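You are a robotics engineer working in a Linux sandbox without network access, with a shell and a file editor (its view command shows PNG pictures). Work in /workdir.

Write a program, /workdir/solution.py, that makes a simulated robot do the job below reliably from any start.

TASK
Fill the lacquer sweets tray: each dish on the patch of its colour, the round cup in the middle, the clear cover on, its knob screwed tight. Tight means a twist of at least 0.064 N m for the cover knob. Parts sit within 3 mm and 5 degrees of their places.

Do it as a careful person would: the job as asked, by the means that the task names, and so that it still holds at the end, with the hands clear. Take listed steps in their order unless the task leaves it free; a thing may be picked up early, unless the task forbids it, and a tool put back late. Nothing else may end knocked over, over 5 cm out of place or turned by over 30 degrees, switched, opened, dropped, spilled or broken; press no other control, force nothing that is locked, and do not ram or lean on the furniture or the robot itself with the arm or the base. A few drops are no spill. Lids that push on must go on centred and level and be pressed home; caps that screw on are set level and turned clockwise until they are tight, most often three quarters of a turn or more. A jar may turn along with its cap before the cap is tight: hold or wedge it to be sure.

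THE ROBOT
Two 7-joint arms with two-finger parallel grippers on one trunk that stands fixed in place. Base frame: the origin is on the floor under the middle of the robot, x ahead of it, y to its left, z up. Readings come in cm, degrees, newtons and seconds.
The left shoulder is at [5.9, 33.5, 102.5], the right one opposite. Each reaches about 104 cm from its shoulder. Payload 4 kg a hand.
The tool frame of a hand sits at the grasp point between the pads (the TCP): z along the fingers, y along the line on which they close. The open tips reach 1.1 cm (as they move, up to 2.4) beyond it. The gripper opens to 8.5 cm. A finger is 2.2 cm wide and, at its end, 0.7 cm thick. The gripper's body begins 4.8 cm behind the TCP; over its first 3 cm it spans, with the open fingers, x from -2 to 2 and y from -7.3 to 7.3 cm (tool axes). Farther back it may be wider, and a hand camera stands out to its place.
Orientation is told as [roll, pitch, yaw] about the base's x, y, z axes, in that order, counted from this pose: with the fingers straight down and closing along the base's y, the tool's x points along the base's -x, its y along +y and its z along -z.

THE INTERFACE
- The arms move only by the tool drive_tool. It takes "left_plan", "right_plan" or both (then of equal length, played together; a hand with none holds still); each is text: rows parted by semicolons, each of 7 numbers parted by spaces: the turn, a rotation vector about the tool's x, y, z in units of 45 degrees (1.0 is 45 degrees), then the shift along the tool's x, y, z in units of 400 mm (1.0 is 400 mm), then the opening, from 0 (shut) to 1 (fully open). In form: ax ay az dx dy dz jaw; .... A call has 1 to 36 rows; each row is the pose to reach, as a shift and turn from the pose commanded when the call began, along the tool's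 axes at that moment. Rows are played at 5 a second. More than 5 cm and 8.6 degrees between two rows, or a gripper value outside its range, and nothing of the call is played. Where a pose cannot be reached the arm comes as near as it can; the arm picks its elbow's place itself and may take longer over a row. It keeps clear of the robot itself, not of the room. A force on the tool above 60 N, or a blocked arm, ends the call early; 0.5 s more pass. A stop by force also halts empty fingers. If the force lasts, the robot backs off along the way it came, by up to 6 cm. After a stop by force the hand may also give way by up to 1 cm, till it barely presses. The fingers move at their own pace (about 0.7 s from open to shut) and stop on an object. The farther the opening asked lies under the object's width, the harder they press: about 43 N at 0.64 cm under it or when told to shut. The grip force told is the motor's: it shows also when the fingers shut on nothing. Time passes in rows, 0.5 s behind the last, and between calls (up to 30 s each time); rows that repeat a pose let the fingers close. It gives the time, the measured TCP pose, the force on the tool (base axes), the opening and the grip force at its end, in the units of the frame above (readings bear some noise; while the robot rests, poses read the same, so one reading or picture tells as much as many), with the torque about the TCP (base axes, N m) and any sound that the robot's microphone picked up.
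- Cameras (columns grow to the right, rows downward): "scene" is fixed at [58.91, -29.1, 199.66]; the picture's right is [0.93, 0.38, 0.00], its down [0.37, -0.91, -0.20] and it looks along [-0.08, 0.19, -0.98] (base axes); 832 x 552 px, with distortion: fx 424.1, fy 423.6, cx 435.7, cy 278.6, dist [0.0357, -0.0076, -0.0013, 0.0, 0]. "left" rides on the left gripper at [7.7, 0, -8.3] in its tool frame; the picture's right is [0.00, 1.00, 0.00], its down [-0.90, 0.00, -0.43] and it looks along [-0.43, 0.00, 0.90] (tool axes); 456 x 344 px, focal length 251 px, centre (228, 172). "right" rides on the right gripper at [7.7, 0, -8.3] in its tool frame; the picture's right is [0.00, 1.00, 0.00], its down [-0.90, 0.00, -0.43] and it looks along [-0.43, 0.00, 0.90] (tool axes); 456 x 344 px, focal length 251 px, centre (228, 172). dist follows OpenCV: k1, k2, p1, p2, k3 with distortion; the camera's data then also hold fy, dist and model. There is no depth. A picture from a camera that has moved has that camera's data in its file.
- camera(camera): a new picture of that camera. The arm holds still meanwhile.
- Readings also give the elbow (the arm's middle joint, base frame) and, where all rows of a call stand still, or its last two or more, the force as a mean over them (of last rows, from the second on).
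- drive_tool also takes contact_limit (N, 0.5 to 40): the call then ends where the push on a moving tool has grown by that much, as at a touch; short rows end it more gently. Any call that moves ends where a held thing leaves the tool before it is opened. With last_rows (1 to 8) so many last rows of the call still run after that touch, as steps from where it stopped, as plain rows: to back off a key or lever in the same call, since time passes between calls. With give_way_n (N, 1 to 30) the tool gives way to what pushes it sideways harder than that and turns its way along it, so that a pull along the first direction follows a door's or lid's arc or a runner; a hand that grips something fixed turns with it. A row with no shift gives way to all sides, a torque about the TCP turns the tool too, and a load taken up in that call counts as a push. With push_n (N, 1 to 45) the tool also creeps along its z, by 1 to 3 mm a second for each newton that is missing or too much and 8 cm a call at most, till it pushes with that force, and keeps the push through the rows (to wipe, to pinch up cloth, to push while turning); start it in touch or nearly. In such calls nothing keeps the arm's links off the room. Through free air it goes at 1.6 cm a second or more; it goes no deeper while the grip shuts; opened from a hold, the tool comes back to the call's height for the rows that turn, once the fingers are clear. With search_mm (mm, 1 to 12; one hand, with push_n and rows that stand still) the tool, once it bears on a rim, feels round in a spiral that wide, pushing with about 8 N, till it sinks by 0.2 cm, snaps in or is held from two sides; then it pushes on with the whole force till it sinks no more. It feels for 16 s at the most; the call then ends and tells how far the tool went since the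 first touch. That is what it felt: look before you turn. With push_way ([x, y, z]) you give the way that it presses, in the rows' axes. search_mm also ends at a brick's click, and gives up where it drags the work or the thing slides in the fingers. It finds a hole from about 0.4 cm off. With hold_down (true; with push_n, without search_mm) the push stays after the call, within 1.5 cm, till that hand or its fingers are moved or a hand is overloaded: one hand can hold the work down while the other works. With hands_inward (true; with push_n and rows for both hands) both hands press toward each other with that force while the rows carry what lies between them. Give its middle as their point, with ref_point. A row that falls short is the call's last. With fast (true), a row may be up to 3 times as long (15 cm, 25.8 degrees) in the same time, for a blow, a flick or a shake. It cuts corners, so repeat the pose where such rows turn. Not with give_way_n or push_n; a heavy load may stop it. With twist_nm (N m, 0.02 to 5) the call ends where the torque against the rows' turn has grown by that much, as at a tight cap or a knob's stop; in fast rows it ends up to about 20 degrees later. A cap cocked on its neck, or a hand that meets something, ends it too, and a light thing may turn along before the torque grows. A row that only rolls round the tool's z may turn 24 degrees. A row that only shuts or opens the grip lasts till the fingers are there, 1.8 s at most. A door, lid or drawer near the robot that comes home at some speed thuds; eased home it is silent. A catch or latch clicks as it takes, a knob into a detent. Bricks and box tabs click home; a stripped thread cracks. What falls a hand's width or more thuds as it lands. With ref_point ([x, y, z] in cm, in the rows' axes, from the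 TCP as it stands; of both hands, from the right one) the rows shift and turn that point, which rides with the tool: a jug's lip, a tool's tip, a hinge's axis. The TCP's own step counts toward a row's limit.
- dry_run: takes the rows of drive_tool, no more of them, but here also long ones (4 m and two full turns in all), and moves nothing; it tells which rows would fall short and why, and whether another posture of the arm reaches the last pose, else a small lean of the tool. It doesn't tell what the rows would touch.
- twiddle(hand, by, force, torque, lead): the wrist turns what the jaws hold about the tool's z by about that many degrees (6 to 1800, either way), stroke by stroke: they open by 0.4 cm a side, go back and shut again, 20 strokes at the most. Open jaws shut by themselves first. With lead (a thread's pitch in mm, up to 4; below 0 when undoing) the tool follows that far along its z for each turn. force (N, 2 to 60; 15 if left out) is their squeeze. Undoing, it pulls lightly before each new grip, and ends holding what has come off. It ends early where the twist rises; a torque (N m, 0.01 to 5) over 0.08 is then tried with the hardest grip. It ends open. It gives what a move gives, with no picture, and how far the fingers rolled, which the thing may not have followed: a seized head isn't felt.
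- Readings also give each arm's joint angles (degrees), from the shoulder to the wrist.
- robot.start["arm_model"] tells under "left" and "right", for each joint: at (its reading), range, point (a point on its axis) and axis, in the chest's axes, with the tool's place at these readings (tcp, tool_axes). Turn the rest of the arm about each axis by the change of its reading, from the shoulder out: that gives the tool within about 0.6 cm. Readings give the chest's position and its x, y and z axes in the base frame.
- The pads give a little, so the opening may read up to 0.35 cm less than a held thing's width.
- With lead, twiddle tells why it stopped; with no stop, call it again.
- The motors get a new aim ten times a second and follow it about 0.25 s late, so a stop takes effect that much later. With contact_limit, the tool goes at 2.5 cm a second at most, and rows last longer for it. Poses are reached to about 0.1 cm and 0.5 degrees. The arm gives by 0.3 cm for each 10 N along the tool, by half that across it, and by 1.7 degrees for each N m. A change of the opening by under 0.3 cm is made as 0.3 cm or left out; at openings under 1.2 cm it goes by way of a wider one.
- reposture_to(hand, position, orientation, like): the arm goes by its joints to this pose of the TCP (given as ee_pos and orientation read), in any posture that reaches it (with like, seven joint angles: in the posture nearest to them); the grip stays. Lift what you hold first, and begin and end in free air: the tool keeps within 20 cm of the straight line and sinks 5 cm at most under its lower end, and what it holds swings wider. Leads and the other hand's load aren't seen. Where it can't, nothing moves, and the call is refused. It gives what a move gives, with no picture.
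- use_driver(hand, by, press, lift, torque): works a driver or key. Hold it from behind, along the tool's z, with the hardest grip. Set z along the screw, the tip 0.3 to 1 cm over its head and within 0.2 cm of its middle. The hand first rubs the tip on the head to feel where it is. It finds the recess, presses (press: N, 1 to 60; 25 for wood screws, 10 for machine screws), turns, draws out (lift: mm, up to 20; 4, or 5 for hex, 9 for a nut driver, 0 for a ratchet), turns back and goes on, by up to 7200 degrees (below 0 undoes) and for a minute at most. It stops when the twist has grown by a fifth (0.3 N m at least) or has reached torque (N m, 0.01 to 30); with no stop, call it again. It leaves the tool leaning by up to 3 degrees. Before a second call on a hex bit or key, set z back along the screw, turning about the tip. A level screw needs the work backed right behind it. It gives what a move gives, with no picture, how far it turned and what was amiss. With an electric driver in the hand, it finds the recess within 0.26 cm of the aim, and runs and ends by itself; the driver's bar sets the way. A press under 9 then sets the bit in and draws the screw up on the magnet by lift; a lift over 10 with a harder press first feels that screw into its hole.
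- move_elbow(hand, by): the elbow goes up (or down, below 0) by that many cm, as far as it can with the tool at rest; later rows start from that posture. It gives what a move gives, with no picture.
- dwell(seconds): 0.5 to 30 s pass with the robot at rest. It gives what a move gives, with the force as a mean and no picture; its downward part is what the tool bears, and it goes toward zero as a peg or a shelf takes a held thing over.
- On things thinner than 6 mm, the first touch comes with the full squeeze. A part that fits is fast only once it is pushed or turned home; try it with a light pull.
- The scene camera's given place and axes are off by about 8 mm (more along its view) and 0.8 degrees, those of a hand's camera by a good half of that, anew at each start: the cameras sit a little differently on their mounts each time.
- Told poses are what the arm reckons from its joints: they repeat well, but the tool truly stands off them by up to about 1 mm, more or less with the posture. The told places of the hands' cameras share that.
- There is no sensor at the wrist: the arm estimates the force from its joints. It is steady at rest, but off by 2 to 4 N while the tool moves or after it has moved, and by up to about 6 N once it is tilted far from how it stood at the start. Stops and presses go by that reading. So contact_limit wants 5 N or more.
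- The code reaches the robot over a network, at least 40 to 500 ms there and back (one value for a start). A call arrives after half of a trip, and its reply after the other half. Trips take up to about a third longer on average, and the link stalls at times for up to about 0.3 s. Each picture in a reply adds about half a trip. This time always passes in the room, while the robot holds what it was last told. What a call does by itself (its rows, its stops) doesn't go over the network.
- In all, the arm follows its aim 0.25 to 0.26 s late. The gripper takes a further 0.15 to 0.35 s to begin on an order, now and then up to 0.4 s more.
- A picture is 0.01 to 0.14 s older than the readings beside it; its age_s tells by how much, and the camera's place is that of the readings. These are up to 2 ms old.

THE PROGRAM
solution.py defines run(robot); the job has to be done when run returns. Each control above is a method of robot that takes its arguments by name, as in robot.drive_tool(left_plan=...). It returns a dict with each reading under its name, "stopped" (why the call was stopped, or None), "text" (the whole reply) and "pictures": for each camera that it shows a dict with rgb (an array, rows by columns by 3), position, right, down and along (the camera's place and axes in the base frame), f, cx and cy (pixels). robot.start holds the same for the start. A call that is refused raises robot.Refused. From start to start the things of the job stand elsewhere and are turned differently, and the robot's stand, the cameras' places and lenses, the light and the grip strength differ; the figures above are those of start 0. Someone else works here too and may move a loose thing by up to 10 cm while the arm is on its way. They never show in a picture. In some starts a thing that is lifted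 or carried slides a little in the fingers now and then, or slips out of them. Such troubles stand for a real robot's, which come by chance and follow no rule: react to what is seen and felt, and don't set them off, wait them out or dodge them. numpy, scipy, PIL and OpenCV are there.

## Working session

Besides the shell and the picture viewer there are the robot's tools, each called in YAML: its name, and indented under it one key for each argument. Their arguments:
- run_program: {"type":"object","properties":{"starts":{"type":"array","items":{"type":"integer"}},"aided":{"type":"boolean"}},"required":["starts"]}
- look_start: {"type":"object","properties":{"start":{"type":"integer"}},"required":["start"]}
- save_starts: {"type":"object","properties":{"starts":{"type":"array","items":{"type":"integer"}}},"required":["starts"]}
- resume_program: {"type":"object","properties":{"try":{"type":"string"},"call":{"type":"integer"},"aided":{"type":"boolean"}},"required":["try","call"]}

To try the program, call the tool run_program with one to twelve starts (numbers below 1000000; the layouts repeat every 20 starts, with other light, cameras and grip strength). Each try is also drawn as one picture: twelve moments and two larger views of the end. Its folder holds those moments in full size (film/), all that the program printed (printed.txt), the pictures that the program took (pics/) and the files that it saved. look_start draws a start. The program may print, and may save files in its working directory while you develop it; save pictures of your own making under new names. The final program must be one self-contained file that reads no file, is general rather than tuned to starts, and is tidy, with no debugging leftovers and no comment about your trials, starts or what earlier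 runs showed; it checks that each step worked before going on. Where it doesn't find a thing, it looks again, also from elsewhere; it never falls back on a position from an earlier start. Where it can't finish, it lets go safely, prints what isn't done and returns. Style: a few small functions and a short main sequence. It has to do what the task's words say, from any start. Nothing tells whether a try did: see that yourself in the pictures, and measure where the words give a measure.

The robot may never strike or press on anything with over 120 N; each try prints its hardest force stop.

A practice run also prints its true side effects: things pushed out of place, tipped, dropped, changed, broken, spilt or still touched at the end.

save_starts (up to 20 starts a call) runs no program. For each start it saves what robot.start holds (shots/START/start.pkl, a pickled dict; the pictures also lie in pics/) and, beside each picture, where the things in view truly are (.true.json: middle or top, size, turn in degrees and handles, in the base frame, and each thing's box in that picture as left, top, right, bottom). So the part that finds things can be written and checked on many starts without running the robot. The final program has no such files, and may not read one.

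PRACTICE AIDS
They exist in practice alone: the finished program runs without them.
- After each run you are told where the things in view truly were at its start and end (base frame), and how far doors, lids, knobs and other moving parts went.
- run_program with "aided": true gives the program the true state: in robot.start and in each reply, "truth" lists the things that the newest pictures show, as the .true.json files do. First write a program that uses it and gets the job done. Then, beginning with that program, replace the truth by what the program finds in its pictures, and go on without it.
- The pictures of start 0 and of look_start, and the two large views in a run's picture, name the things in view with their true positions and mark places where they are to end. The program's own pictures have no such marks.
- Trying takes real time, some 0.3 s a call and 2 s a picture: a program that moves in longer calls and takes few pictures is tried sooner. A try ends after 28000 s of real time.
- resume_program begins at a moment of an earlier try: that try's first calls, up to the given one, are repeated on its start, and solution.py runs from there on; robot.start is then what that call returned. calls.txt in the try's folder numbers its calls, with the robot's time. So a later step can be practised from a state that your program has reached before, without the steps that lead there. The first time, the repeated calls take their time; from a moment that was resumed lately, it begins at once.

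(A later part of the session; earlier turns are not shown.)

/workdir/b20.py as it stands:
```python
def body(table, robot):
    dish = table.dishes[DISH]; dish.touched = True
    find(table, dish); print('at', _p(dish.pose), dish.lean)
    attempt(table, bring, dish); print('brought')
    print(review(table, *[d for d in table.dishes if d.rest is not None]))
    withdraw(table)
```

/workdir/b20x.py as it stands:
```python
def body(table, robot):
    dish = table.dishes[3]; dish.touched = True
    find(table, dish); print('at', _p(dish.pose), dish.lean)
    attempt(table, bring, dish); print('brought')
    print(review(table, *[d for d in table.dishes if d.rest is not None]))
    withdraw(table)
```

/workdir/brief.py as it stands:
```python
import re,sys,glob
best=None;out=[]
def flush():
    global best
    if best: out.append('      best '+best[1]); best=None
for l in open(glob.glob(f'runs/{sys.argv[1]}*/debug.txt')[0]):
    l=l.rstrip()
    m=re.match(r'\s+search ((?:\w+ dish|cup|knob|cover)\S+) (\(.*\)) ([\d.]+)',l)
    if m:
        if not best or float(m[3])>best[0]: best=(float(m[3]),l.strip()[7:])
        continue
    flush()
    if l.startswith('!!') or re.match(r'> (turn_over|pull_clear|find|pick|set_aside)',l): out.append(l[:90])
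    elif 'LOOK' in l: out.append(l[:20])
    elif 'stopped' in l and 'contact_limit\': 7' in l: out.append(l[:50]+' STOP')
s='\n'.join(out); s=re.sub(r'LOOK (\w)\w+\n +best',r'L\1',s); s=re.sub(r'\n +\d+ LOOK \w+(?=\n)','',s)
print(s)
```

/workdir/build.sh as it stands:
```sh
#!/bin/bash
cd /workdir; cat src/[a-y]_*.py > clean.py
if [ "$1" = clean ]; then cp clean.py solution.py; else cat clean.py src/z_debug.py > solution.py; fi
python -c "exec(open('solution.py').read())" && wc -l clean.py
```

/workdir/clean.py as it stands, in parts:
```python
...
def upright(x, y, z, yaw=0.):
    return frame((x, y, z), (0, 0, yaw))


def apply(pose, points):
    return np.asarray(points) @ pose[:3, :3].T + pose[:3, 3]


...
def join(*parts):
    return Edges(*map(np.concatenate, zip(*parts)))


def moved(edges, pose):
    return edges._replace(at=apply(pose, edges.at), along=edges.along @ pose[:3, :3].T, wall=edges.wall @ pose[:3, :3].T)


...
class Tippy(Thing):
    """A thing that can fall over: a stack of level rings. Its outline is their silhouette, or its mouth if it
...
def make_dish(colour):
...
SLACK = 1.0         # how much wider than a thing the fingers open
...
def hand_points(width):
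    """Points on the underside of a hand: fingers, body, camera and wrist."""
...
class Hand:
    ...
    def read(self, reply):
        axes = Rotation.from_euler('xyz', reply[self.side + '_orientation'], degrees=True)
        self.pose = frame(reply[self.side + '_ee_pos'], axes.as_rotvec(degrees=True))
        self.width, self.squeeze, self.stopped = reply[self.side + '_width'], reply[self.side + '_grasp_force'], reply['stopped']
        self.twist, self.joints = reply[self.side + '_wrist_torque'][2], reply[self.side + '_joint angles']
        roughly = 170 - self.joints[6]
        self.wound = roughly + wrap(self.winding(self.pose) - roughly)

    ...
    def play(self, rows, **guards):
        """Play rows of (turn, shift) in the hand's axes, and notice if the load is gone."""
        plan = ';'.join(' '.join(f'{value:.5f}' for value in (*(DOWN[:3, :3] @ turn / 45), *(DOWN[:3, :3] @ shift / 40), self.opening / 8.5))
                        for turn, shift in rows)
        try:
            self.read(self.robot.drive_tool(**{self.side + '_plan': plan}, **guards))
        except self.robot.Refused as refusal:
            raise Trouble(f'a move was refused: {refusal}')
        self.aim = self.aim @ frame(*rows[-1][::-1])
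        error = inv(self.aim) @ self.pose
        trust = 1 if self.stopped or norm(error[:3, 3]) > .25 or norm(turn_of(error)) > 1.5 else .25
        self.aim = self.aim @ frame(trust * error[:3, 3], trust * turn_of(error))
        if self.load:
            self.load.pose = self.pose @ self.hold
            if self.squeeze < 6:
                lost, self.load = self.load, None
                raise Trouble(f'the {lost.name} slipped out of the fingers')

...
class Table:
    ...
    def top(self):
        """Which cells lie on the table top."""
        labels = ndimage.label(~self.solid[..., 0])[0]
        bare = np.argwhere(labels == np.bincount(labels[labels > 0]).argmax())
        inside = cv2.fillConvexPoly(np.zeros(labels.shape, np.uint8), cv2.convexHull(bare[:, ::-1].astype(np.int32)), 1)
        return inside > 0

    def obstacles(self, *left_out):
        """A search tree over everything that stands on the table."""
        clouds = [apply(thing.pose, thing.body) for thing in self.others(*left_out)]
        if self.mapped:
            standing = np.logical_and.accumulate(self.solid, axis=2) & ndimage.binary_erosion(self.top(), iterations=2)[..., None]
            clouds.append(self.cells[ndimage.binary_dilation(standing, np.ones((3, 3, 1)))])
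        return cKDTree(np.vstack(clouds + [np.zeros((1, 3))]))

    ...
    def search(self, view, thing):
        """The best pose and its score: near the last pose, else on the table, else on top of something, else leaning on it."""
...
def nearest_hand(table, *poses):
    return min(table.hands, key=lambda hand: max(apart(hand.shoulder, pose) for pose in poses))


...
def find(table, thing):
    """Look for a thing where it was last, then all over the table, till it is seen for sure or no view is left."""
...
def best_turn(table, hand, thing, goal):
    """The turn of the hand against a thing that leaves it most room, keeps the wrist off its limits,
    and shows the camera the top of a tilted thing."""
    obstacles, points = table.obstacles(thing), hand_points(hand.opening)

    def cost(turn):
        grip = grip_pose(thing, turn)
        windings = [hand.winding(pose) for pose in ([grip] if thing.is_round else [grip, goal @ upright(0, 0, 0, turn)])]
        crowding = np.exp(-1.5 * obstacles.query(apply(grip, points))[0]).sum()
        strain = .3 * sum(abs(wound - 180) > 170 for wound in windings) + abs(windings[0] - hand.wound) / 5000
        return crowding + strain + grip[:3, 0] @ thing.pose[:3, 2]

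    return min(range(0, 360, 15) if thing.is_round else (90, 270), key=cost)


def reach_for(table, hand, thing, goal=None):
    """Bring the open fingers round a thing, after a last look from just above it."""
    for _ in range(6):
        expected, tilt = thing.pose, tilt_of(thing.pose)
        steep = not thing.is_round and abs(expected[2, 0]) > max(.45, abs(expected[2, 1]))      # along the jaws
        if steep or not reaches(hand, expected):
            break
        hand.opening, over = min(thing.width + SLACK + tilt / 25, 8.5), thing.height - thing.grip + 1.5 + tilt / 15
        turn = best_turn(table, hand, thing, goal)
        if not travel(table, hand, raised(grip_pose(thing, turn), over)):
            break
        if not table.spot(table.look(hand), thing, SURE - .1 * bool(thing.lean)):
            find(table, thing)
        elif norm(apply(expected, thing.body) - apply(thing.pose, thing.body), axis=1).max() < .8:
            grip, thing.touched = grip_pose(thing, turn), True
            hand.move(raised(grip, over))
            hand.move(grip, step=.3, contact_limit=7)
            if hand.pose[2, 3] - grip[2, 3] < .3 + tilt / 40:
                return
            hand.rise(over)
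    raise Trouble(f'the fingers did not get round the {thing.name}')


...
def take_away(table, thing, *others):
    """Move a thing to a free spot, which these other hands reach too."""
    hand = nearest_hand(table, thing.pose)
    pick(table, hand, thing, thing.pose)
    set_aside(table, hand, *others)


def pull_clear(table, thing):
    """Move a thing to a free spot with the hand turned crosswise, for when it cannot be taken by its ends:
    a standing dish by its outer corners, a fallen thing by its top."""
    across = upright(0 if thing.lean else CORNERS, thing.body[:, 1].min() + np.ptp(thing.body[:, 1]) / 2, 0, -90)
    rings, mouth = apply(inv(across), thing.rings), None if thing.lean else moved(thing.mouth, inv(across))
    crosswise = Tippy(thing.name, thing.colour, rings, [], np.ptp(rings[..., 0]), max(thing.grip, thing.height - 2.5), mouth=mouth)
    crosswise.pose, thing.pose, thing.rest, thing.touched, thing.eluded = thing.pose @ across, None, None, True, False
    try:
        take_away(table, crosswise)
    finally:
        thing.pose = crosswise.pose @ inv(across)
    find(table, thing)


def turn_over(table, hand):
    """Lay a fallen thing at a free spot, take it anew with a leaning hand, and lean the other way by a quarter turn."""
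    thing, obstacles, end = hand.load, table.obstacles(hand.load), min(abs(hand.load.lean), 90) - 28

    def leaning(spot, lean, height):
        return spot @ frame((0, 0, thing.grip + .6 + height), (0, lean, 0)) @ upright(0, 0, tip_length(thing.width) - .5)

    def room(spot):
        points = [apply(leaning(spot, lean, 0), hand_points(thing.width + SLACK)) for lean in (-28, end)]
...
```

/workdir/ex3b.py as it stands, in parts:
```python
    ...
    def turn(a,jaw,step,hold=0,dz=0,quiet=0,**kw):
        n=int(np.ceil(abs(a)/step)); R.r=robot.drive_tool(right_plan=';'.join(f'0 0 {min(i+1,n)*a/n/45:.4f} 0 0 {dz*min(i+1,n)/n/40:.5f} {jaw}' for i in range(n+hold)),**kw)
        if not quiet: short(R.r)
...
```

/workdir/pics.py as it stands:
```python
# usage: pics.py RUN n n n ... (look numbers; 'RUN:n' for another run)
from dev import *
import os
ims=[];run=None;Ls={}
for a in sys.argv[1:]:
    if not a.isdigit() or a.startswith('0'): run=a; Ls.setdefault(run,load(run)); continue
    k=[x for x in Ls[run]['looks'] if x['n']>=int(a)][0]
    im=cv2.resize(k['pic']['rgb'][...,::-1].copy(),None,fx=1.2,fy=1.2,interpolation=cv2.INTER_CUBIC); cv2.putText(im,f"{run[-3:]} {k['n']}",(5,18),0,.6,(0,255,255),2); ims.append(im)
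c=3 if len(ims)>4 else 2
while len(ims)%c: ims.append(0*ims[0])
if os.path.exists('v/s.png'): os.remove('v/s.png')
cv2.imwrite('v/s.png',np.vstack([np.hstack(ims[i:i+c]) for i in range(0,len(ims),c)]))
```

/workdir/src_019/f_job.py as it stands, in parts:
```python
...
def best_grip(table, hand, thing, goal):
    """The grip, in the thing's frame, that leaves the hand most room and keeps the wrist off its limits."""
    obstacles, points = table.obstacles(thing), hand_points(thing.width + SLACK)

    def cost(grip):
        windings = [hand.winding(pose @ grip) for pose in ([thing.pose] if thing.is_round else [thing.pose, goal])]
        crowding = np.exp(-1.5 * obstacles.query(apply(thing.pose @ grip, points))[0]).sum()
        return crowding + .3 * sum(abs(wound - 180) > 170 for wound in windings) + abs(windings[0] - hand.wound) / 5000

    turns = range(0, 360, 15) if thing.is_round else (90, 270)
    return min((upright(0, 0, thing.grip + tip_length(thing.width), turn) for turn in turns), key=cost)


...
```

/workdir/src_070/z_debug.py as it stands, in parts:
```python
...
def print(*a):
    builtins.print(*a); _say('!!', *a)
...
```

```bash
cd /workdir && python brief.py 070_start409 | sed -n '/DROP yellow/,$p' | cut -c1-150 | awk 'NR>8 && NR<=110'
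```

```text
  471 Ll yellow dish0 (37.95,16.16,82.00 y-159.1 t0.0) 1.00
> pick  left yellow dish
  493 Ll yellow dish0 (53.40,8.39,82.80 y64.0 t0.0) 1.00
> pick  left blue dish
  512 Ll blue dish0 (47.36,31.52,82.00 y27.8 t0.0) 1.00
!! STAGED DROP blue dish 5
!! Trouble: the blue dish slipped out of the fingers
> find  blue dish
  521 Ll blue dish0 (48.11,18.72,82.00 y-16.2 t0.0) 1.00
> pick  left blue dish
  523 Ll blue dish0 (48.15,18.72,82.00 y-16.2 t0.0) 1.00
> pick  right cup
  545 Lr cup0 (50.64,-29.17,82.00 y0.0 t0.0) 0.88
!! STAGED DROP cup 2
!! Trouble: the cup slipped out of the fingers
> find  cup
  554 Lr cup0 (49.31,-26.00,82.00 y0.0 t0.0) 0.86
> pick  right cup
  556 Lr cup0 (49.27,-25.96,82.00 y0.0 t0.0) 0.82
> pick  right knob
  576 Lr knob0 (32.83,-23.47,82.00 y0.0 t0.0) 1.00
!! STAGED DROP knob 9
!! Trouble: the knob slipped out of the fingers
> find  knob
  585 Lr knob73 (45.83,-47.53,87.85 y132.8 t0.0) 0.27
  587 Lr knob73 (45.70,-47.76,87.85 y66.2 t0.0) 0.30
  590 Lr knob73 (46.89,-47.82,87.85 y-136.7 t0.0) 0.30
  592 Lr knob90 (45.91,-48.53,87.85 y-47.3 t0.0) 0.28
  596 Ll knob180 (46.08,10.04,82.00 y0.0 t0.0) 0.23
  598 Ll knob73 (29.45,15.62,82.00 y-11.9 t0.0) 0.37
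  600 Ll knob90 (29.63,41.66,82.00 y-107.2 t0.0) 0.40
  602 Ll knob90 (28.69,46.62,82.00 y74.3 t0.0) 0.36
  605 Ll knob73 (28.67,65.05,82.00 y169.8 t0.0) 0.20
  607 Ll knob180 (44.80,9.21,82.00 y0.0 t0.0) 0.13
  610 Lr knob180 (45.77,-46.68,87.85 y-39.6 t0.0) 0.57
  612 Lr knob73 (49.12,-51.07,86.95 y-53.5 t0.0) 0.54
  614 Lr knob73 (47.16,-46.68,87.38 y-74.9 t0.0) 0.43
  616 Lr knob0 (47.05,-47.68,87.85 y0.0 t0.0) 0.34
  619 Lr knob0 (45.59,-47.47,87.85 y0.0 t0.0) 0.39
  621 Lr knob0 (45.77,-46.68,87.38 y-39.6 t0.0) 0.00
> find  cover
  624 Lr cover0 (46.30,-47.89,82.00 y0.0 t0.0) 0.94
> find  knob
  626 Lr knob180 (45.29,-46.96,87.43 y-39.6 t0.0) 0.34
  628 Lr knob180 (45.53,-47.15,87.43 y-39.6 t0.0) 0.33
  631 Lr knob90 (46.79,-47.32,87.43 y-61.2 t0.0) 0.28
  633 Lr knob73 (46.11,-48.31,87.85 y89.3 t0.0) 0.29
  637 Ll knob180 (45.77,9.76,82.00 y0.0 t0.0) 0.21
  639 Ll knob73 (29.42,15.54,82.00 y-12.4 t0.0) 0.36
  641 Ll knob180 (56.52,9.58,82.00 y0.0 t0.0) 0.33
  643 Ll knob0 (29.11,46.56,82.00 y0.0 t0.0) 0.31
  646 Ll knob90 (28.74,67.39,82.00 y9.9 t0.0) 0.19
  648 Ll knob0 (44.13,8.43,82.00 y0.0 t0.0) 0.30
  651 Lr knob180 (45.90,-47.04,87.43 y-39.6 t0.0) 0.61
  653 Lr knob73 (49.29,-51.05,86.94 y-51.0 t0.0) 0.56
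  655 Lr knob73 (47.61,-46.31,87.85 y-83.6 t0.0) 0.50
  657 Lr knob0 (47.03,-47.62,87.85 y0.0 t0.0) 0.37
  660 Lr knob0 (45.57,-47.43,87.85 y0.0 t0.0) 0.37
  662 Lr knob0 (45.90,-47.04,87.85 y-39.6 t0.0) 0.00
> pick  right knob
  665 Lr knob0 (46.03,-47.13,87.85 y-39.6 t0.0) 0.30
> find  knob
  667 Lr knob0 (46.10,-47.25,87.85 y0.0 t0.0) 0.27
  669 Lr knob73 (46.05,-47.43,87.78 y84.8 t0.0) 0.36
  672 Lr knob73 (46.82,-47.97,87.85 y-177.8 t0.0) 0.29
  674 Lr knob180 (45.96,-47.99,87.85 y-39.6 t0.0) 0.28
  679 Ll knob90 (44.95,9.84,82.00 y44.2 t0.0) 0.25
  681 Ll knob90 (28.81,14.26,82.00 y-179.9 t0.0) 0.41
  683 Ll knob90 (29.66,41.58,82.00 y-107.9 t0.0) 0.40
  685 Ll knob180 (29.19,46.56,82.00 y0.0 t0.0) 0.31
  688 Ll knob90 (29.13,72.31,82.00 y-98.1 t0.0) 0.34
  690 Ll knob0 (45.90,-47.04,87.85 y-39.6 t0.0) 0.00
  693 Lr knob180 (45.99,-47.23,87.23 y0.0 t0.0) 0.58
  695 Lr knob73 (46.69,-45.99,87.85 y26.6 t0.0) 0.57
  697 Lr knob0 (46.85,-47.24,87.21 y0.0 t0.0) 0.35
  699 Lr knob0 (47.07,-47.65,87.85 y0.0 t0.0) 0.35
  702 Lr knob0 (45.61,-47.45,87.85 y0.0 t0.0) 0.36
  704 Lr knob0 (45.99,-47.23,87.85 y0.0 t0.0) 0.00
  707 Lr knob0 (45.98,-47.19,87.85 y0.0 t0.0) 0.30
> find  knob
  709 Lr knob73 (46.05,-47.27,87.85 y-41.6 t0.0) 0.32
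  711 Lr knob73 (46.09,-47.44,87.85 y-45.8 t0.0) 0.33
  714 Lr knob73 (46.83,-47.90,87.77 y-166.5 t0.0) 0.30
  716 Lr knob73 (45.96,-48.31,87.85 y-123.4 t0.0) 0.28
  721 Ll knob73 (45.01,9.70,82.00 y33.8 t0.0) 0.28
  723 Ll knob73 (29.46,15.55,82.00 y-12.6 t0.0) 0.36
  725 Ll knob180 (29.18,41.82,82.00 y0.0 t0.0) 0.35
  727 Ll knob180 (29.13,46.58,82.00 y0.0 t0.0) 0.32
  730 Ll knob90 (29.16,72.04,82.00 y-99.5 t0.0) 0.36
  732 Ll knob180 (44.32,8.48,82.00 y0.0 t0.0) 0.29
  735 Lr knob180 (45.98,-47.23,87.24 y0.0 t0.0) 0.56
  737 Lr knob73 (46.59,-45.94,87.85 y22.3 t0.0) 0.57
  739 Lr knob180 (46.97,-47.34,87.20 y0.0 t0.0) 0.38
  741 Lr knob0 (47.03,-47.67,87.85 y0.0 t0.0) 0.35
  744 Lr knob0 (45.56,-47.45,87.85 y0.0 t0.0) 0.34
  746 Lr knob0 (46.59,-45.94,87.21 y22.3 t0.0) 0.00
  749 Lr knob180 (45.86,-46.16,87.21 y22.3 t0.0) 0.34
> find  knob
  751 Lr knob180 (45.95,-46.58,87.21 y22.3 t0.0) 0.34
  753 Lr knob180 (46.05,-46.91,87.21 y22.3 t0.0) 0.33
  756 Lr knob73 (46.89,-47.85,87.85 y-5.3 t0.0) 0.30
  758 Lr knob73 (45.39,-48.48,87.85 y-165.0 t0.0) 0.30
```

```bash
cd /workdir && grep -n "search tray\|STAGED\|Trouble" runs/070_start409/debug.txt | awk '{print}' | cut -c1-90 | awk 'NR<=90'; python pics.py 070_start409 217 219 226 246 267 276 295 302 347
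```

```text
3:     search tray0 (48.16,-2.07,82.00 y5.0 t0.0) 1.00
8:     search tray0 (48.05,-2.29,82.00 y4.9 t0.0) 1.00
12:     search tray0 (48.16,-2.68,82.00 y4.9 t0.0) 1.00
16:     search tray0 (48.33,-2.59,82.00 y4.9 t0.0) 1.00
20:     search tray0 (48.51,-1.92,82.00 y4.9 t0.0) 1.00
24:     search tray0 (48.54,-2.35,82.00 y4.9 t0.0) 1.00
37:     search tray0 (48.92,-1.89,82.00 y5.4 t0.0) 1.00
41:     search tray0 (48.87,-2.08,82.00 y5.5 t0.0) 1.00
45:     search tray0 (48.66,-2.85,82.00 y5.4 t0.0) 1.00
49:     search tray0 (47.84,-2.66,82.00 y5.5 t0.0) 1.00
53:     search tray0 (47.78,-2.60,82.00 y5.4 t0.0) 1.00
127:!! STAGED DROP purple dish 5
129:!! Trouble: the purple dish slipped out of the fingers
162:     search tray0 (51.05,3.51,82.00 y4.8 t0.0) 0.88
170:     search tray0 (51.04,3.54,82.00 y4.8 t0.0) 1.00
177:     search tray0 (51.03,3.56,82.00 y4.9 t0.0) 1.00
190:     search tray0 (51.01,3.58,82.00 y4.8 t0.0) 1.00
209:!! STAGED DROP green dish 2
211:!! Trouble: the green dish slipped out of the fingers
281:     search tray0 (51.06,3.56,82.00 y4.8 t0.0) 0.93
288:     search tray0 (51.06,3.53,82.00 y5.0 t0.0) 0.84
300:     search tray0 (51.04,3.58,82.00 y4.8 t0.0) 0.99
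315:!! STAGED DROP pink dish 5
317:!! Trouble: the pink dish slipped out of the fingers
347:!! Trouble: the pink dish slipped out of the fingers
431:     search tray0 (51.06,3.57,82.00 y4.7 t0.0) 0.84
438:     search tray0 (51.03,3.55,82.00 y5.0 t0.0) 0.81
450:     search tray0 (51.02,3.54,82.00 y4.8 t0.0) 1.00
467:!! STAGED DROP red dish 5
469:!! Trouble: the red dish slipped out of the fingers
495:!! Trouble: the red dish slipped out of the fingers
708:!! Trouble: the fingers missed the red dish
788:!! Trouble: the fingers did not get round the red dish
1007:     search tray0 (51.04,3.55,82.00 y4.8 t0.0) 0.95
1014:     search tray0 (51.08,3.55,82.00 y4.7 t0.0) 0.82
1028:     search tray0 (51.01,3.54,82.00 y4.8 t0.0) 0.99
1042:!! STAGED DROP yellow dish 7
1044:!! Trouble: the yellow dish slipped out of the fingers
1104:     search tray0 (51.02,3.54,82.00 y4.9 t0.0) 0.84
1111:     search tray0 (51.05,3.52,82.00 y5.0 t0.0) 0.69
1124:     search tray0 (50.96,3.38,82.00 y4.3 t0.0) 0.98
1146:     search tray0 (50.98,3.39,82.00 y3.8 t0.0) 0.82
1153:     search tray0 (50.99,3.36,82.00 y3.7 t0.0) 0.72
1165:     search tray0 (50.94,3.37,82.00 y4.2 t0.0) 0.98
1180:!! STAGED DROP blue dish 5
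1182:!! Trouble: the blue dish slipped out of the fingers
1214:     search tray0 (50.95,3.34,82.00 y4.2 t0.0) 0.91
1221:     search tray0 (50.94,3.36,82.00 y4.4 t0.0) 0.78
1233:     search tray0 (50.97,3.35,82.00 y4.3 t0.0) 0.95
1250:!! STAGED DROP cup 2
1252:!! Trouble: the cup slipped out of the fingers
1279:     search tray0 (50.96,3.37,82.00 y4.1 t0.0) 0.94
1286:     search tray0 (50.94,3.40,82.00 y4.1 t0.0) 0.95
1298:     search tray0 (50.95,3.35,82.00 y4.2 t0.0) 0.96
1304:     search tray0 (50.96,3.35,82.00 y4.2 t0.0) 0.97
1324:!! STAGED DROP knob 9
1326:!! Trouble: the knob slipped out of the fingers
2208:!! Trouble: the fingers did not get round the knob
2483:!! Trouble: the knob was not found
3361:!! Trouble: the fingers did not get round the knob
3937:!! Trouble: the fingers did not get round the knob
4815:!! Trouble: the fingers did not get round the knob
5091:!! Trouble: the knob was not found
5863:!! Trouble: the fingers did not get round the knob
6199:!! Trouble: the knob was not found
```

View /workdir/v/s.png

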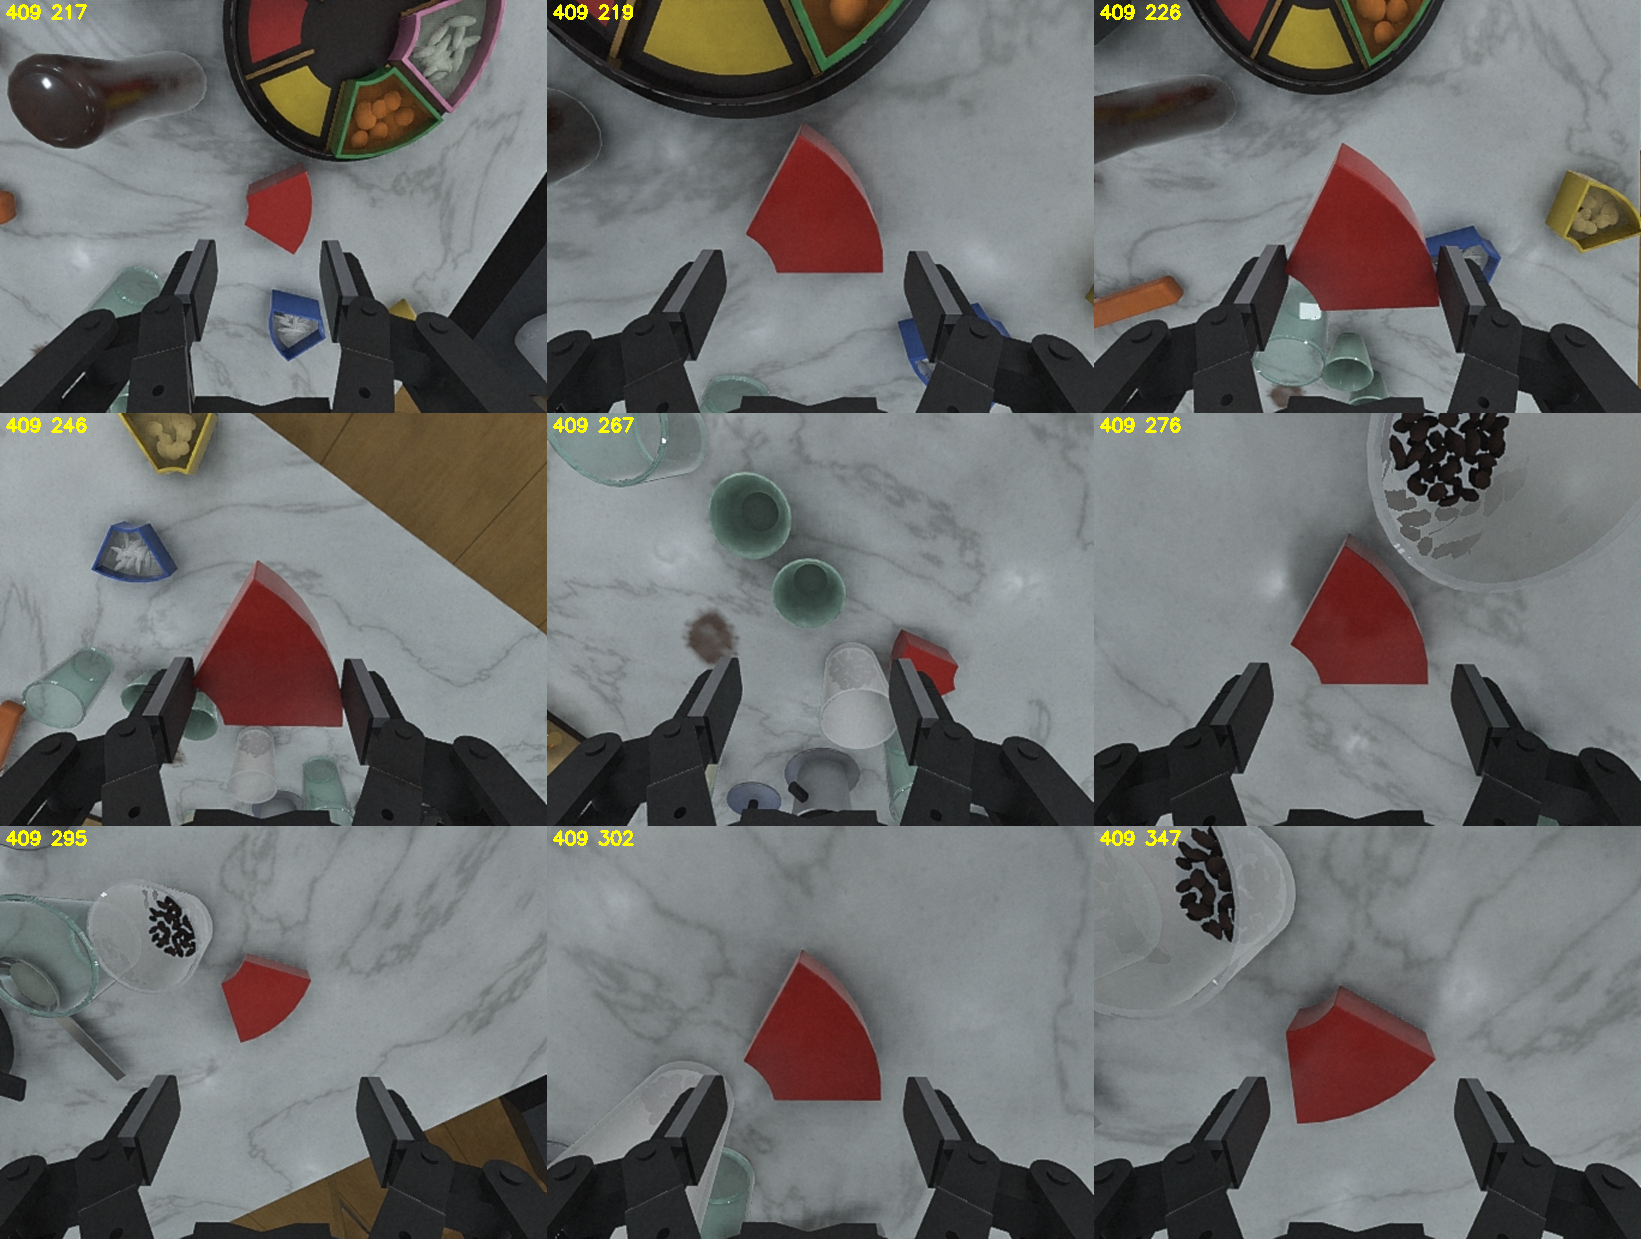

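```bash
cd /workdir && sed -n '478,500p' runs/070_start409/debug.txt | cut -c1-170; cat mkresume.py; cat b20.py; cat src/z_debug.py | head -70
```

```text
     search red dish90 (52.29,18.11,82.00 y91.3 t0.0) 0.27
     search red dish-90 (52.29,18.11,82.00 y91.3 t0.0) 0.27
     search red dish180 (53.06,19.11,82.00 y159.0 t0.0) 0.91
> bring  red dish
> pick  left red dish
  218 t452.0 l n13 (53.11,19.13,88.15 y68.8 t0.3) w86 j [28, 34, 17, 92, -12, 56, 105] jaw 7.8 0.0 F[-1.4, 0.5, -0.5] Tz 0.09   
  219 LOOK left
     search red dish0 (52.90,18.23,82.00 y-171.0 t0.0) 0.17
     search red dish90 (53.13,17.19,82.00 y39.2 t0.0) 0.32
     search red dish-90 (53.13,17.19,82.00 y39.2 t0.0) 0.32
     search red dish90 (53.84,17.75,82.00 y-140.6 t0.0) 0.27
     search red dish-90 (53.84,17.75,82.00 y-140.6 t0.0) 0.27
     search red dish180 (53.06,19.18,82.00 y159.5 t0.0) 0.84
  220 t454.9 l n1 (53.02,19.19,88.23 y69.3 t0.2) w86 j [28, 34, 18, 92, -12, 56, 104] jaw 7.8 0.1 F[-0.7, 0.2, -0.8] Tz 0.03   
  221 t458.1 l n13 (53.08,19.22,84.56 y69.3 t0.3) w86 j [27, 37, 16, 94, -12, 50, 105] jaw 7.8 0.1 F[-0.7, 0.7, 0.8] Tz 0.13 {'contact_limit': 7}  
  222 t460.0 l n1 (53.08,19.21,84.70 y69.3 t0.2) w86 j [27, 37, 16, 94, -12, 50, 105] jaw 6.76 24.8 F[-1.0, 0.6, 2.5] Tz 0.09   
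  223 t460.8 l n1 (53.05,19.21,86.13 y69.3 t0.3) w86 j [27, 36, 16, 93, -12, 52, 104] jaw 6.76 0.0 F[0.4, 1.0, -0.9] Tz -0.3   
!! Trouble: the red dish slipped out of the fingers
> make_safe 
  224 t462.0 l n3 (53.00,19.23,91.16 y69.4 t0.3) w86 j [28, 32, 18, 90, -11, 60, 104] jaw 6.76 25.1 F[-0.5, -1.3, 0.0] Tz -0.2   
> find  red dish
  225 t464.0 l n7 (53.00,19.24,98.99 y69.4 t0.5) w86 j [27, 27, 18, 82, -9, 72, 102] jaw 6.76 25.5 F[0.3, 0.9, -1.4] Tz -0.07   
  226 LOOK left
# usage: mkresume.py RUN LOOK BODYFILE ; state is that noted just before look LOOK
from dev import *
import base64,zlib,os
os.system('./build.sh')
run,n,body=sys.argv[1],int(sys.argv[2]),open(sys.argv[3]).read()
L=load(run); k=[x for x in L['looks'] if x['n']>=n][0]
st={a:b for a,b in L['start'].items() if a!='pictures'}; st['pictures']={s:{a:b for a,b in p.items() if a!='rgb'} for s,p in L['start']['pictures'].items()}
S=dict(start=st,poses=k['poses'],rests=k['rests'],solid=L['solid'],cameras=L['cameras'])
blob=base64.b64encode(zlib.compress(pickle.dumps(S))).decode()
open('solution.py','a').write(f'''
import base64, zlib
def _run(robot):
    S = pickle.loads(zlib.decompress(base64.b64decode("{blob}")))
    now, robot.start = robot.start, S['start']
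    table = Table(robot)
    for x in table.things: x.pose, x.rest = S['poses'].get(x.name), S['rests'].get(x.name)
    if 'knob' not in S['poses']: add_knob(table.cover, table.knob); table.things.remove(table.knob)
    table.solid, table.mapped = S['solid'], True
    for h, c in zip(table.hands, S['cameras']):
        h.read(now); h.camera, h.aim, h.opening = c, h.pose, min(8.5, h.width)
    _LOG['start'] = S['start']
    body(table, robot)
{body}
''')
def body(table, robot):
    dish = table.dishes[DISH]; dish.touched = True
    find(table, dish); print('at', _p(dish.pose), dish.lean)
    attempt(table, bring, dish); print('brought')
    print(review(table, *[d for d in table.dishes if d.rest is not None]))
    withdraw(table)


# ======== development only ========
import pickle, time, builtins
_F = []
def _say(*a):
    if not _F: _F.append(open('debug.txt', 'w'))
    builtins.print(*a, file=_F[0], flush=True)
np.set_printoptions(suppress=True, linewidth=200, precision=2)
def print(*a):
    builtins.print(*a); _say('!!', *a)
_LOG = {'looks': [], 'n': 0}
def _p(p): return 'None' if p is None else f'({p[0,3]:.2f},{p[1,3]:.2f},{p[2,3]:.2f} y{yaw_of(p):.1f} t{tilt_of(p):.1f})'
_play = Hand.play
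def _dplay(self, rows, **g):
    try: _play(self, rows, **g)
    finally:
        _LOG['n'] += 1
        r = _LOG['last']
        extra = [l for l in r['text'].split('\n') if not any(l.startswith(k) for k in ('left joints', 'right joints', 't:', 'left_', 'right_', 'chest', 'left mean', 'right mean', 'stopped'))]
        _say(f"  {_LOG['n']} t{r['t']} {self.side[0]} n{len(rows)} {_p(self.pose)} w{self.wound:.0f} j {np.round(r[self.side+'_joint angles']).astype(int).tolist()} jaw {self.width} {self.squeeze} F{r[self.side+'_ft_force']} Tz {r[self.side+'_wrist_torque'][2]} {g or ''} {(self.stopped or '')[:150]} {extra or ''}")
Hand.play = _dplay
_rep = Hand.reposture
def _drep(self, goal):
    _rep(self, goal); _LOG['n'] += 1
    _say(f"  {_LOG['n']} REPOSTURE {self.side} {_p(self.pose)} w{self.wound:.0f} j {self.joints} {self.stopped}")
Hand.reposture = _drep
_look = Table.look
def _dlook(self, hand):
    v = _look(self, hand); _LOG['n'] += 1
    _LOG['looks'].append(dict(n=_LOG['n'], side=hand.side, pic=_LOG['last']['pictures'][hand.side], width=hand.width, camera=hand.camera, hand=hand.pose, load=hand.load and hand.load.name, hold=hand.hold,
                              poses={t.name: t.pose for t in self.things}, rests={t.name: t.rest for t in self.things}, truth=_LOG['last'].get('truth')))
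    _say(f"  {_LOG['n']} LOOK {hand.side}")
    return v
Table.look = _dlook
_search = Table.search
def _dsearch(self, view, thing):
    r = _search(self, view, thing); _say(f'     search {thing.name}{getattr(thing, "lean", "")} {_p(r[0])} {r[1]:.2f}'); return r
Table.search = _dsearch
_refit = Table.refit
def _drefit(self, view, thing, *a):
    import sys
    r = _refit(self, view, thing, *a)
    if sys._getframe(1).f_code.co_name == 'rest_of': _say(f'     seated? {thing.name} {_p(inv(self.tray.pose @ thing.seat) @ r[0])} {r[1]:.2f}')
    return r
Table.refit = _drefit
def _trace(name):
    f = globals()[name]
    def g(*a, **k):
        _say('>', name, *[getattr(x, 'name', getattr(x, 'side', '')) for x in a if not isinstance(x, np.ndarray)])
        r = f(*a, **k)
        if name == 'calibrate': _say('   mount', a[1].camera[:3, 3], turn_of(a[1].camera), 'tray', _p(a[0].tray.pose), bool(r))
        elif name == 'review': _say('   < review', r, *[x.name[:3] + _p(inv(a[0].tray.pose @ x.seat) @ x.pose) for x in a[1:]])
        elif isinstance(r, (bool, float, np.bool_, np.floating)): _say('   <', name, r)
        return r
    globals()[name] = g
for _n in ('calibrate', 'find', 'pick', 'set_on', 'bring', 'review', 'start_knob', 'screw', 'thread_takes', 'tighten', 'set_aside', 'lower', 'let_go', 'stroke', 'turn_over', 'pull_clear', 'close', 'make_safe'):
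    if _n in globals(): _trace(_n)
if 'look_in_hand' in globals():
    _lih = look_in_hand
    def look_in_hand(table, hand, *a):
        b = hand.hold
        try: return _lih(table, hand, *a)
        finally: _say('     hold', _p(b), '->', _p(hand.hold), turn_of(inv(b) @ hand.hold))
_fit = fit
def fit(view, thing, *a, **k):
    r = _fit(view, thing, *a, **k)
    import sys
    if sys._getframe(1).f_code.co_name not in ('refit', '<listcomp>', 'look_in_hand'): _say(f'     fit {thing.name} {_p(r[0])} {r[1]:.2f}')
    return r
```

```bash
cd /workdir && cat > t_glitch.py <<'E'
import glob,re
rows=[]
for f in sorted(glob.glob('runs/*/debug.txt')):
    L=open(f).read().split('\n'); 
    calls=[(i,l) for i,l in enumerate(L) if ' jaw ' in l]
    for j,(i,l) in enumerate(calls):
        nxt=' '.join(L[i+1:i+3])
        if 'slipped' in nxt and ' jaw ' not in L[i+1]:
            side=l.split()[2]
            g=lambda l: tuple(map(float,re.search(r'jaw (\S+) (\S+)',l).groups()))
            prev=[x for _,x in calls[:j] if x.split()[2]==side][-1]; after=[x for _,x in calls[j+1:] if x.split()[2]==side][:1]
            staged='STAGED' in L[i-1]
            if not staged: rows.append((f.split('/')[1],re.search(r'the (\w+)',nxt).group(1),g(prev),g(l),g(after[0]) if after else None, re.sub(r'.*Tz \S+','',l)[:70]))
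print(len(rows))
for r in rows: print(*r)
E
python t_glitch.py | cut -c1-150 | tail -75
```

```text
031_start40 knob (2.88, 27.3) (2.0, 0.1) (2.12, 0.0)   stopped in row 4 (right hand): the held thing left the tool; the com
037_start43 cover (2.92, 25.6) (4.0, 0.1) (4.0, 0.1)    
038_start44 cover (3.01, 24.5) (2.03, 0.1) (2.09, 0.0)   stopped in row 2 (right hand): the held thing left the tool; the com
038_start44 cover (3.01, 24.3) (2.03, 0.1) (2.03, 0.0)   stopped in row 2 (right hand): the held thing left the tool; the com
038_start49 knob (2.99, 28.0) (2.05, 0.0) (2.05, 0.0)   stopped in row 20 (right hand): the held thing left the tool; the co
038_start52 blue (5.71, 26.0) (4.72, 0.1) (4.72, 0.1)   stopped in row 2 (left hand): the held thing left the tool; the comm
038_start53 cup (5.71, 44.4) (5.71, 0.1) (4.93, 0.1)    
038_start53 cup (5.71, 44.3) (5.71, 0.0) (4.93, 0.1)    
038_start53 cup (5.81, 43.8) (4.9, 0.0) (4.9, 0.1)   stopped in row 8 (right hand): the held thing left the tool; the com
039_start19 green (5.67, 25.9) (5.74, 0.5) (4.71, 0.2)    
039_start19 blue (5.67, 25.2) (4.71, 0.1) (4.71, 0.1)   stopped in row 2 (left hand): the held thing left the tool; the comm
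039_start49 yellow (5.68, 28.3) (4.81, 0.0) (4.81, 0.1)   stopped in row 2 (left hand): the held thing left the tool; the comm
040_start54 knob (2.97, 40.4) (4.48, 0.1) (4.48, 0.1)    
040_start54 knob (2.89, 41.3) (4.56, 0.0) (4.51, 0.1)    
041_start54 knob (2.97, 40.9) (4.48, 0.1) (4.48, 0.0)    
041_start54 knob (2.97, 40.9) (4.48, 0.1) (4.48, 0.1)    
042_start54 knob (2.97, 41.0) (4.48, 0.0) (4.48, 0.1)    
042_start54 knob (2.89, 41.2) (4.51, 0.1) (4.51, 0.1)    
043_start58 purple (5.72, 21.5) (5.08, 2.0) (4.72, 0.0)    
043_start58 purple (5.72, 21.7) (4.72, 0.1) (4.72, 0.1)   stopped in row 2 (right hand): the held thing left the tool; the com
043_start58 yellow (5.67, 21.5) (5.55, 2.3) (4.72, 0.1)    
043_start58 yellow (5.72, 21.8) (4.72, 0.1) (4.72, 0.1)   stopped in row 2 (left hand): the held thing left the tool; the comm
043_start59 knob (2.91, 30.3) (2.08, 0.1) (2.08, 0.0)   stopped in row 4 (right hand): the held thing left the tool; the com
043_start66 pink (5.71, 19.1) (4.72, 0.1) (4.72, 0.1)   stopped in row 5 (left hand): the held thing left the tool; the comm
043_start66 cup (5.71, 19.9) (4.69, 0.1) (4.87, 0.1)   stopped in row 2 (left hand): the held thing left the tool; the comm
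043_start73 blue (5.74, 32.1) (4.74, 0.0) (4.74, 0.1)   stopped in row 6 (left hand): the held thing left the tool; the comm
043_start73 yellow (5.74, 28.8) (4.81, 0.0) (4.81, 0.0)   stopped in row 2 (left hand): the held thing left the tool; the comm
044_start105 green (5.68, 39.1) (5.6, 1.2) (4.72, 0.0)    
044_start107 blue (5.73, 34.7) (4.81, 0.0) (4.81, 0.1)   stopped in row 11 (left hand): the held thing left the tool; the com
045_start106 green (5.74, 40.9) (4.6, 0.1) (4.6, 0.0)   stopped in row 15 (left hand): the held thing left the tool; the com
047_start106 pink (8.25, 36.1) (7.6, 2.1) (7.26, 0.1)    
047_start106 pink (5.74, 37.4) (5.55, 1.6) (4.71, 0.1)    
048_start106 blue (5.66, 34.0) (4.79, 0.1) (4.79, 0.1)   stopped in row 2 (left hand): the held thing left the tool; the comm
048_start106 red (5.74, 34.2) (4.79, 0.0) (4.79, 0.0)   stopped in row 2 (left hand): the held thing left the tool; the comm
049_start122 purple (5.68, 24.9) (4.72, 0.0) (4.72, 0.0)   stopped in row 13 (right hand): the held thing left the tool; the co
049_start122 pink (5.68, 24.6) (4.72, 0.1) (4.72, 0.1)   stopped in row 4 (left hand): the held thing left the tool; the comm
049_start122 blue (5.68, 25.7) (4.72, 0.1) (4.72, 0.2)   stopped in row 7 (left hand): the held thing left the tool; the comm
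049_start124 pink (5.73, 28.4) (4.81, 0.1) (4.81, 0.0)   stopped in row 2 (left hand): the held thing left the tool; the comm
049_start124 blue (5.73, 33.9) (4.76, 0.1) (4.76, 0.1)   stopped in row 10 (left hand): the held thing left the tool; the com
049_start127 blue (5.68, 28.7) (5.57, 1.4) (4.71, 0.1)    
049_start131 cover (2.92, 26.4) (2.04, 0.1) (2.04, 0.0)   stopped in row 3 (right hand): the held thing left the tool; the com
055_start219 knob (2.88, 21.8) (2.09, 0.1) (2.09, 0.1)   stopped in row 9 (right hand): the held thing left the tool; the com
055_start231 red (5.68, 31.5) (4.76, 0.0) (4.76, 0.0)   stopped in row 2 (left hand): the held thing left the tool; the comm
055_start231 red (5.71, 31.2) (5.08, 2.1) (4.76, 0.2)    
055_start276 pink (5.72, 25.8) (4.72, 0.0) (4.72, 0.1)   stopped in row 2 (left hand): the held thing left the tool; the comm
056_start276 yellow (5.72, 23.7) (4.81, 0.1) (4.81, 0.0)   stopped in row 2 (left hand): the held thing left the tool; the comm
056_start276 cover (2.95, 23.1) (2.0, 0.1) (2.0, 0.0)   stopped in row 3 (right hand): the held thing left the tool; the com
063_start241 cup (5.71, 39.9) (4.9, 0.1) (4.9, 0.0)   stopped in row 2 (right hand): the held thing left the tool; the com
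063_start307 purple (5.72, 20.4) (4.72, 0.0) (4.72, 0.0)   stopped in row 15 (left hand): the held thing left the tool; the com
063_start307 pink (5.72, 19.9) (4.72, 0.1) (4.75, 0.0)   stopped in row 2 (left hand): the held thing left the tool; the comm
063_start307 red (5.72, 19.8) (4.72, 0.0) (4.72, 0.1)   stopped in row 6 (left hand): the held thing left the tool; the comm
063_start307 yellow (5.72, 19.9) (4.72, 0.0) (4.72, 0.1)   stopped in row 2 (left hand): the held thing left the tool; the comm
063_start316 pink (5.72, 24.1) (4.72, 0.1) (4.72, 0.1)   stopped in row 2 (left hand): the held thing left the tool; the comm
063_start316 blue (5.72, 24.0) (4.72, 0.0) (4.72, 0.1)   stopped in row 7 (left hand): the held thing left the tool; the comm
063_start330 cup (5.8, 30.1) (5.68, 1.7) (4.88, 0.1)    
063_start366 pink (5.68, 21.9) (4.73, 0.0) (4.73, 0.1)   stopped in row 5 (left hand): the held thing left the tool; the comm
063_start366 cover (2.99, 19.2) (2.05, 0.0) (2.05, 0.1)   stopped in row 3 (left hand): the held thing left the tool; the comm
064_start339 pink (5.74, 29.6) (4.8, 0.0) (4.8, 0.0)   stopped in row 5 (left hand): the held thing left the tool; the comm
069_start409 red (5.72, 23.2) (4.72, 0.1) (4.72, 0.0)   stopped in row 7 (left hand): the held thing left the tool; the comm
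069_start409 red (5.68, 23.8) (4.72, 0.1) (4.72, 0.1)   stopped in row 7 (left hand): the held thing left the tool; the comm
069_start410 green (5.72, 17.7) (5.72, 0.3) (4.72, 0.2)    
069_start410 green (5.72, 17.4) (4.72, 0.0) (4.72, 0.1)   stopped in row 10 (left hand): the held thing left the tool; the com
069_start410 yellow (5.67, 18.0) (4.72, 0.0) (4.72, 0.0)   stopped in row 9 (left hand): the held thing left the tool; the comm
069_start410 cup (5.72, 15.8) (5.21, 5.3) (4.89, 0.1)    
069_start410 knob (2.97, 20.4) (2.13, 0.1) (2.13, 0.2)   stopped in row 16 (right hand): the held thing left the tool; the co
069_start410 knob (2.89, 20.1) (1.81, 0.0) (2.08, 0.0)   stopped in row 20 (right hand): the held thing left the tool; the co
070_start409 pink (6.68, 25.6) (5.64, 0.1) (5.92, 0.1)   stopped in row 2 (left hand): the held thing left the tool; the comm
070_start409 red (6.76, 24.8) (6.76, 0.0) (6.76, 25.1)    
070_start414 green (5.69, 20.9) (4.72, 0.4) (4.72, 0.0)  {'contact_limit': 6} stopped in row 8 (left hand): the held thing lef
070_start414 cup (5.66, 19.1) (5.62, 0.2) (4.8, 0.1)    
070_start417 green (5.71, 28.0) (4.72, 0.0) (4.72, 0.2)   stopped in row 6 (right hand): the held thing left the tool; the com
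070_start417 green (5.71, 28.0) (4.72, 0.0) (4.72, 0.0)   stopped in row 18 (right hand): the held thing left the tool; the co
070_start417 red (5.69, 25.6) (5.08, 1.9) (4.75, 0.0)    
070_start419 green (5.69, 29.9) (4.75, 0.0) (4.75, 0.1)   stopped in row 6 (left hand): the held thing left the tool; the comm
070_start419 pink (5.72, 28.5) (5.56, 1.5) (4.81, 0.0)    
```

```bash
cd /workdir && python - <<'E'
import re
def sub(f,a,b):
    s=open(f).read(); assert s.count(a)==1,(f,a,s.count(a)); open(f,'w').write(s.replace(a,b))
sub('src/c_hand.py','''and notice if the load is gone."""''','''and notice if the load is gone: the grip is slack in two readings."""''')
sub('src/c_hand.py','''            if self.squeeze < 6:
''','''            if self.squeeze < 6 and self.robot.dwell(seconds=.8)[self.side + '_grasp_force'] < 6:
''')
sub('src/f_job.py','''    """The turn of the hand against a thing that leaves it most room, keeps the wrist off its limits,
    and shows the camera the top of a tilted thing."""''','''    """The turn of the hand against a thing that leaves it most room, keeps the wrist off its limits,
    and shows the camera the top of a tilted thing; gives how awkward it is, and the turn."""''')
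sub('src/f_job.py','''    obstacles, points = table.obstacles(thing), hand_points(hand.opening)
''','''    obstacles, points = table.obstacles(thing), hand_points(thing.width + SLACK)
''')
sub('src/f_job.py','''    return min(range(0, 360, 15) if thing.is_round else (90, 270), key=cost)''','''    return min((cost(turn), turn) for turn in (range(0, 360, 15) if thing.is_round else (90, 270)))''')
sub('src/f_job.py','''        turn = best_turn(table, hand, thing, goal)
''','''        turn = best_turn(table, hand, thing, goal)[1]
''')
s=open('src/f_job.py').read()
a=s.index('def pull_clear'); b=s.index('def turn_over')
s=s[:a]+'''def crosswise(thing, across):
    """A stand-in for a thing, whose x axis is that of another line to grip along."""
    rings, mouth = apply(inv(across), thing.rings), None if thing.lean else moved(thing.mouth, inv(across))
    stand_in = Tippy(thing.name, thing.colour, rings, [], np.ptp(rings[..., 0]), max(thing.grip, thing.height - 2.5), mouth=mouth)
    stand_in.pose, stand_in.touched = thing.pose @ across, True
    return stand_in


def pull_clear(table, thing):
    """Move a thing to a free spot with the hand turned crosswise, for when it cannot be taken by its ends:
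    a standing dish by a side and the corner opposite, a fallen thing by its top."""
    hand, middle = nearest_hand(table, thing.pose), thing.body[:, 1].min() + np.ptp(thing.body[:, 1]) / 2
    lines = [upright(0, middle, 0, -90)] if thing.lean else [upright(0, -side, 0, 30 * side - 90) for side in (1, -1)]
    options = [(crosswise(thing, across), across) for across in lines]
    thing.pose, thing.rest, thing.eluded = None, None, False
    stand_in, across = min(options, key=lambda option: best_turn(table, hand, option[0], option[0].pose))
    try:
        take_away(table, stand_in)
    finally:
        thing.pose = stand_in.pose @ inv(across)
    find(table, thing)


'''+s[b:]
open('src/f_job.py','w').write(s)
E
grep -n "CORNERS" src/*.py; ./build.sh; python - <<'E'
import sys; sys.path.insert(0,'/workdir')
import clean as P, numpy as np
d=P.make_dish('red'); d.pose=np.eye(4)
for side in (1,-1):
    c=P.crosswise(d,P.upright(0,-side,0,30*side-90))
    r=c.rings[0]; print(c.width,c.grip,r[:,0].min(),r[:,0].max(), r[r[:,0].argmin()], r[r[:,0].argmax()], r[np.abs(r[:,0])>3.4][:,:2].round(2).tolist())
E
```

```text
src/a_geometry.py:25:CORNERS = 1.8       # from the middle of a dish to the line between its outer corners
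src/a_geometry.py:221:    on_back = [Way(90 * sign, (CORNERS, 0, 1.5, -90 * sign), .55) for sign in (1, -1)]
1207 clean.py
7.011092824711768 1.6 -3.471025403784439 3.540067420927329 [-3.4710254   2.72198703  0.        ] [3.54006742 0.03586398 0.        ] [[3.54, 0.04], [-3.47, 4.08], [-3.47, 4.08], [-3.47, 3.4], [-3.47, 2.72], [-3.47, 2.04], [-3.47, 1.36], [-3.47, 0.68], [-3.47, -0.0], [-3.47, -0.68], [-3.47, -1.36], [-3.47, -1.36], [3.54, 0.04]]
7.011092824711769 1.6 -3.5400674209273286 3.4710254037844397 [-3.54006742  0.03586398  0.        ] [3.4710254  4.08372031 0.        ] [[3.47, 4.08], [-3.54, 0.04], [-3.54, 0.04], [3.47, -1.36], [3.47, -1.36], [3.47, -0.68], [3.47, -0.0], [3.47, 0.68], [3.47, 1.36], [3.47, 2.04], [3.47, 2.72], [3.47, 3.4], [3.47, 4.08]]
```

```bash
cd /workdir && sed 's/DISH/3/' b20.py > b20x.py && python mkresume.py 070_start415 149 b20x.py && sed -n '146,151p' runs/070_start415/calls.txt | cut -c1-120
```

```text
1207 clean.py
146 285.5 s drive_tool
147 286.7 s drive_tool
148 288.2 s drive_tool
149 288.3 s camera
150 292.8 s drive_tool
151 292.9 s camera
```

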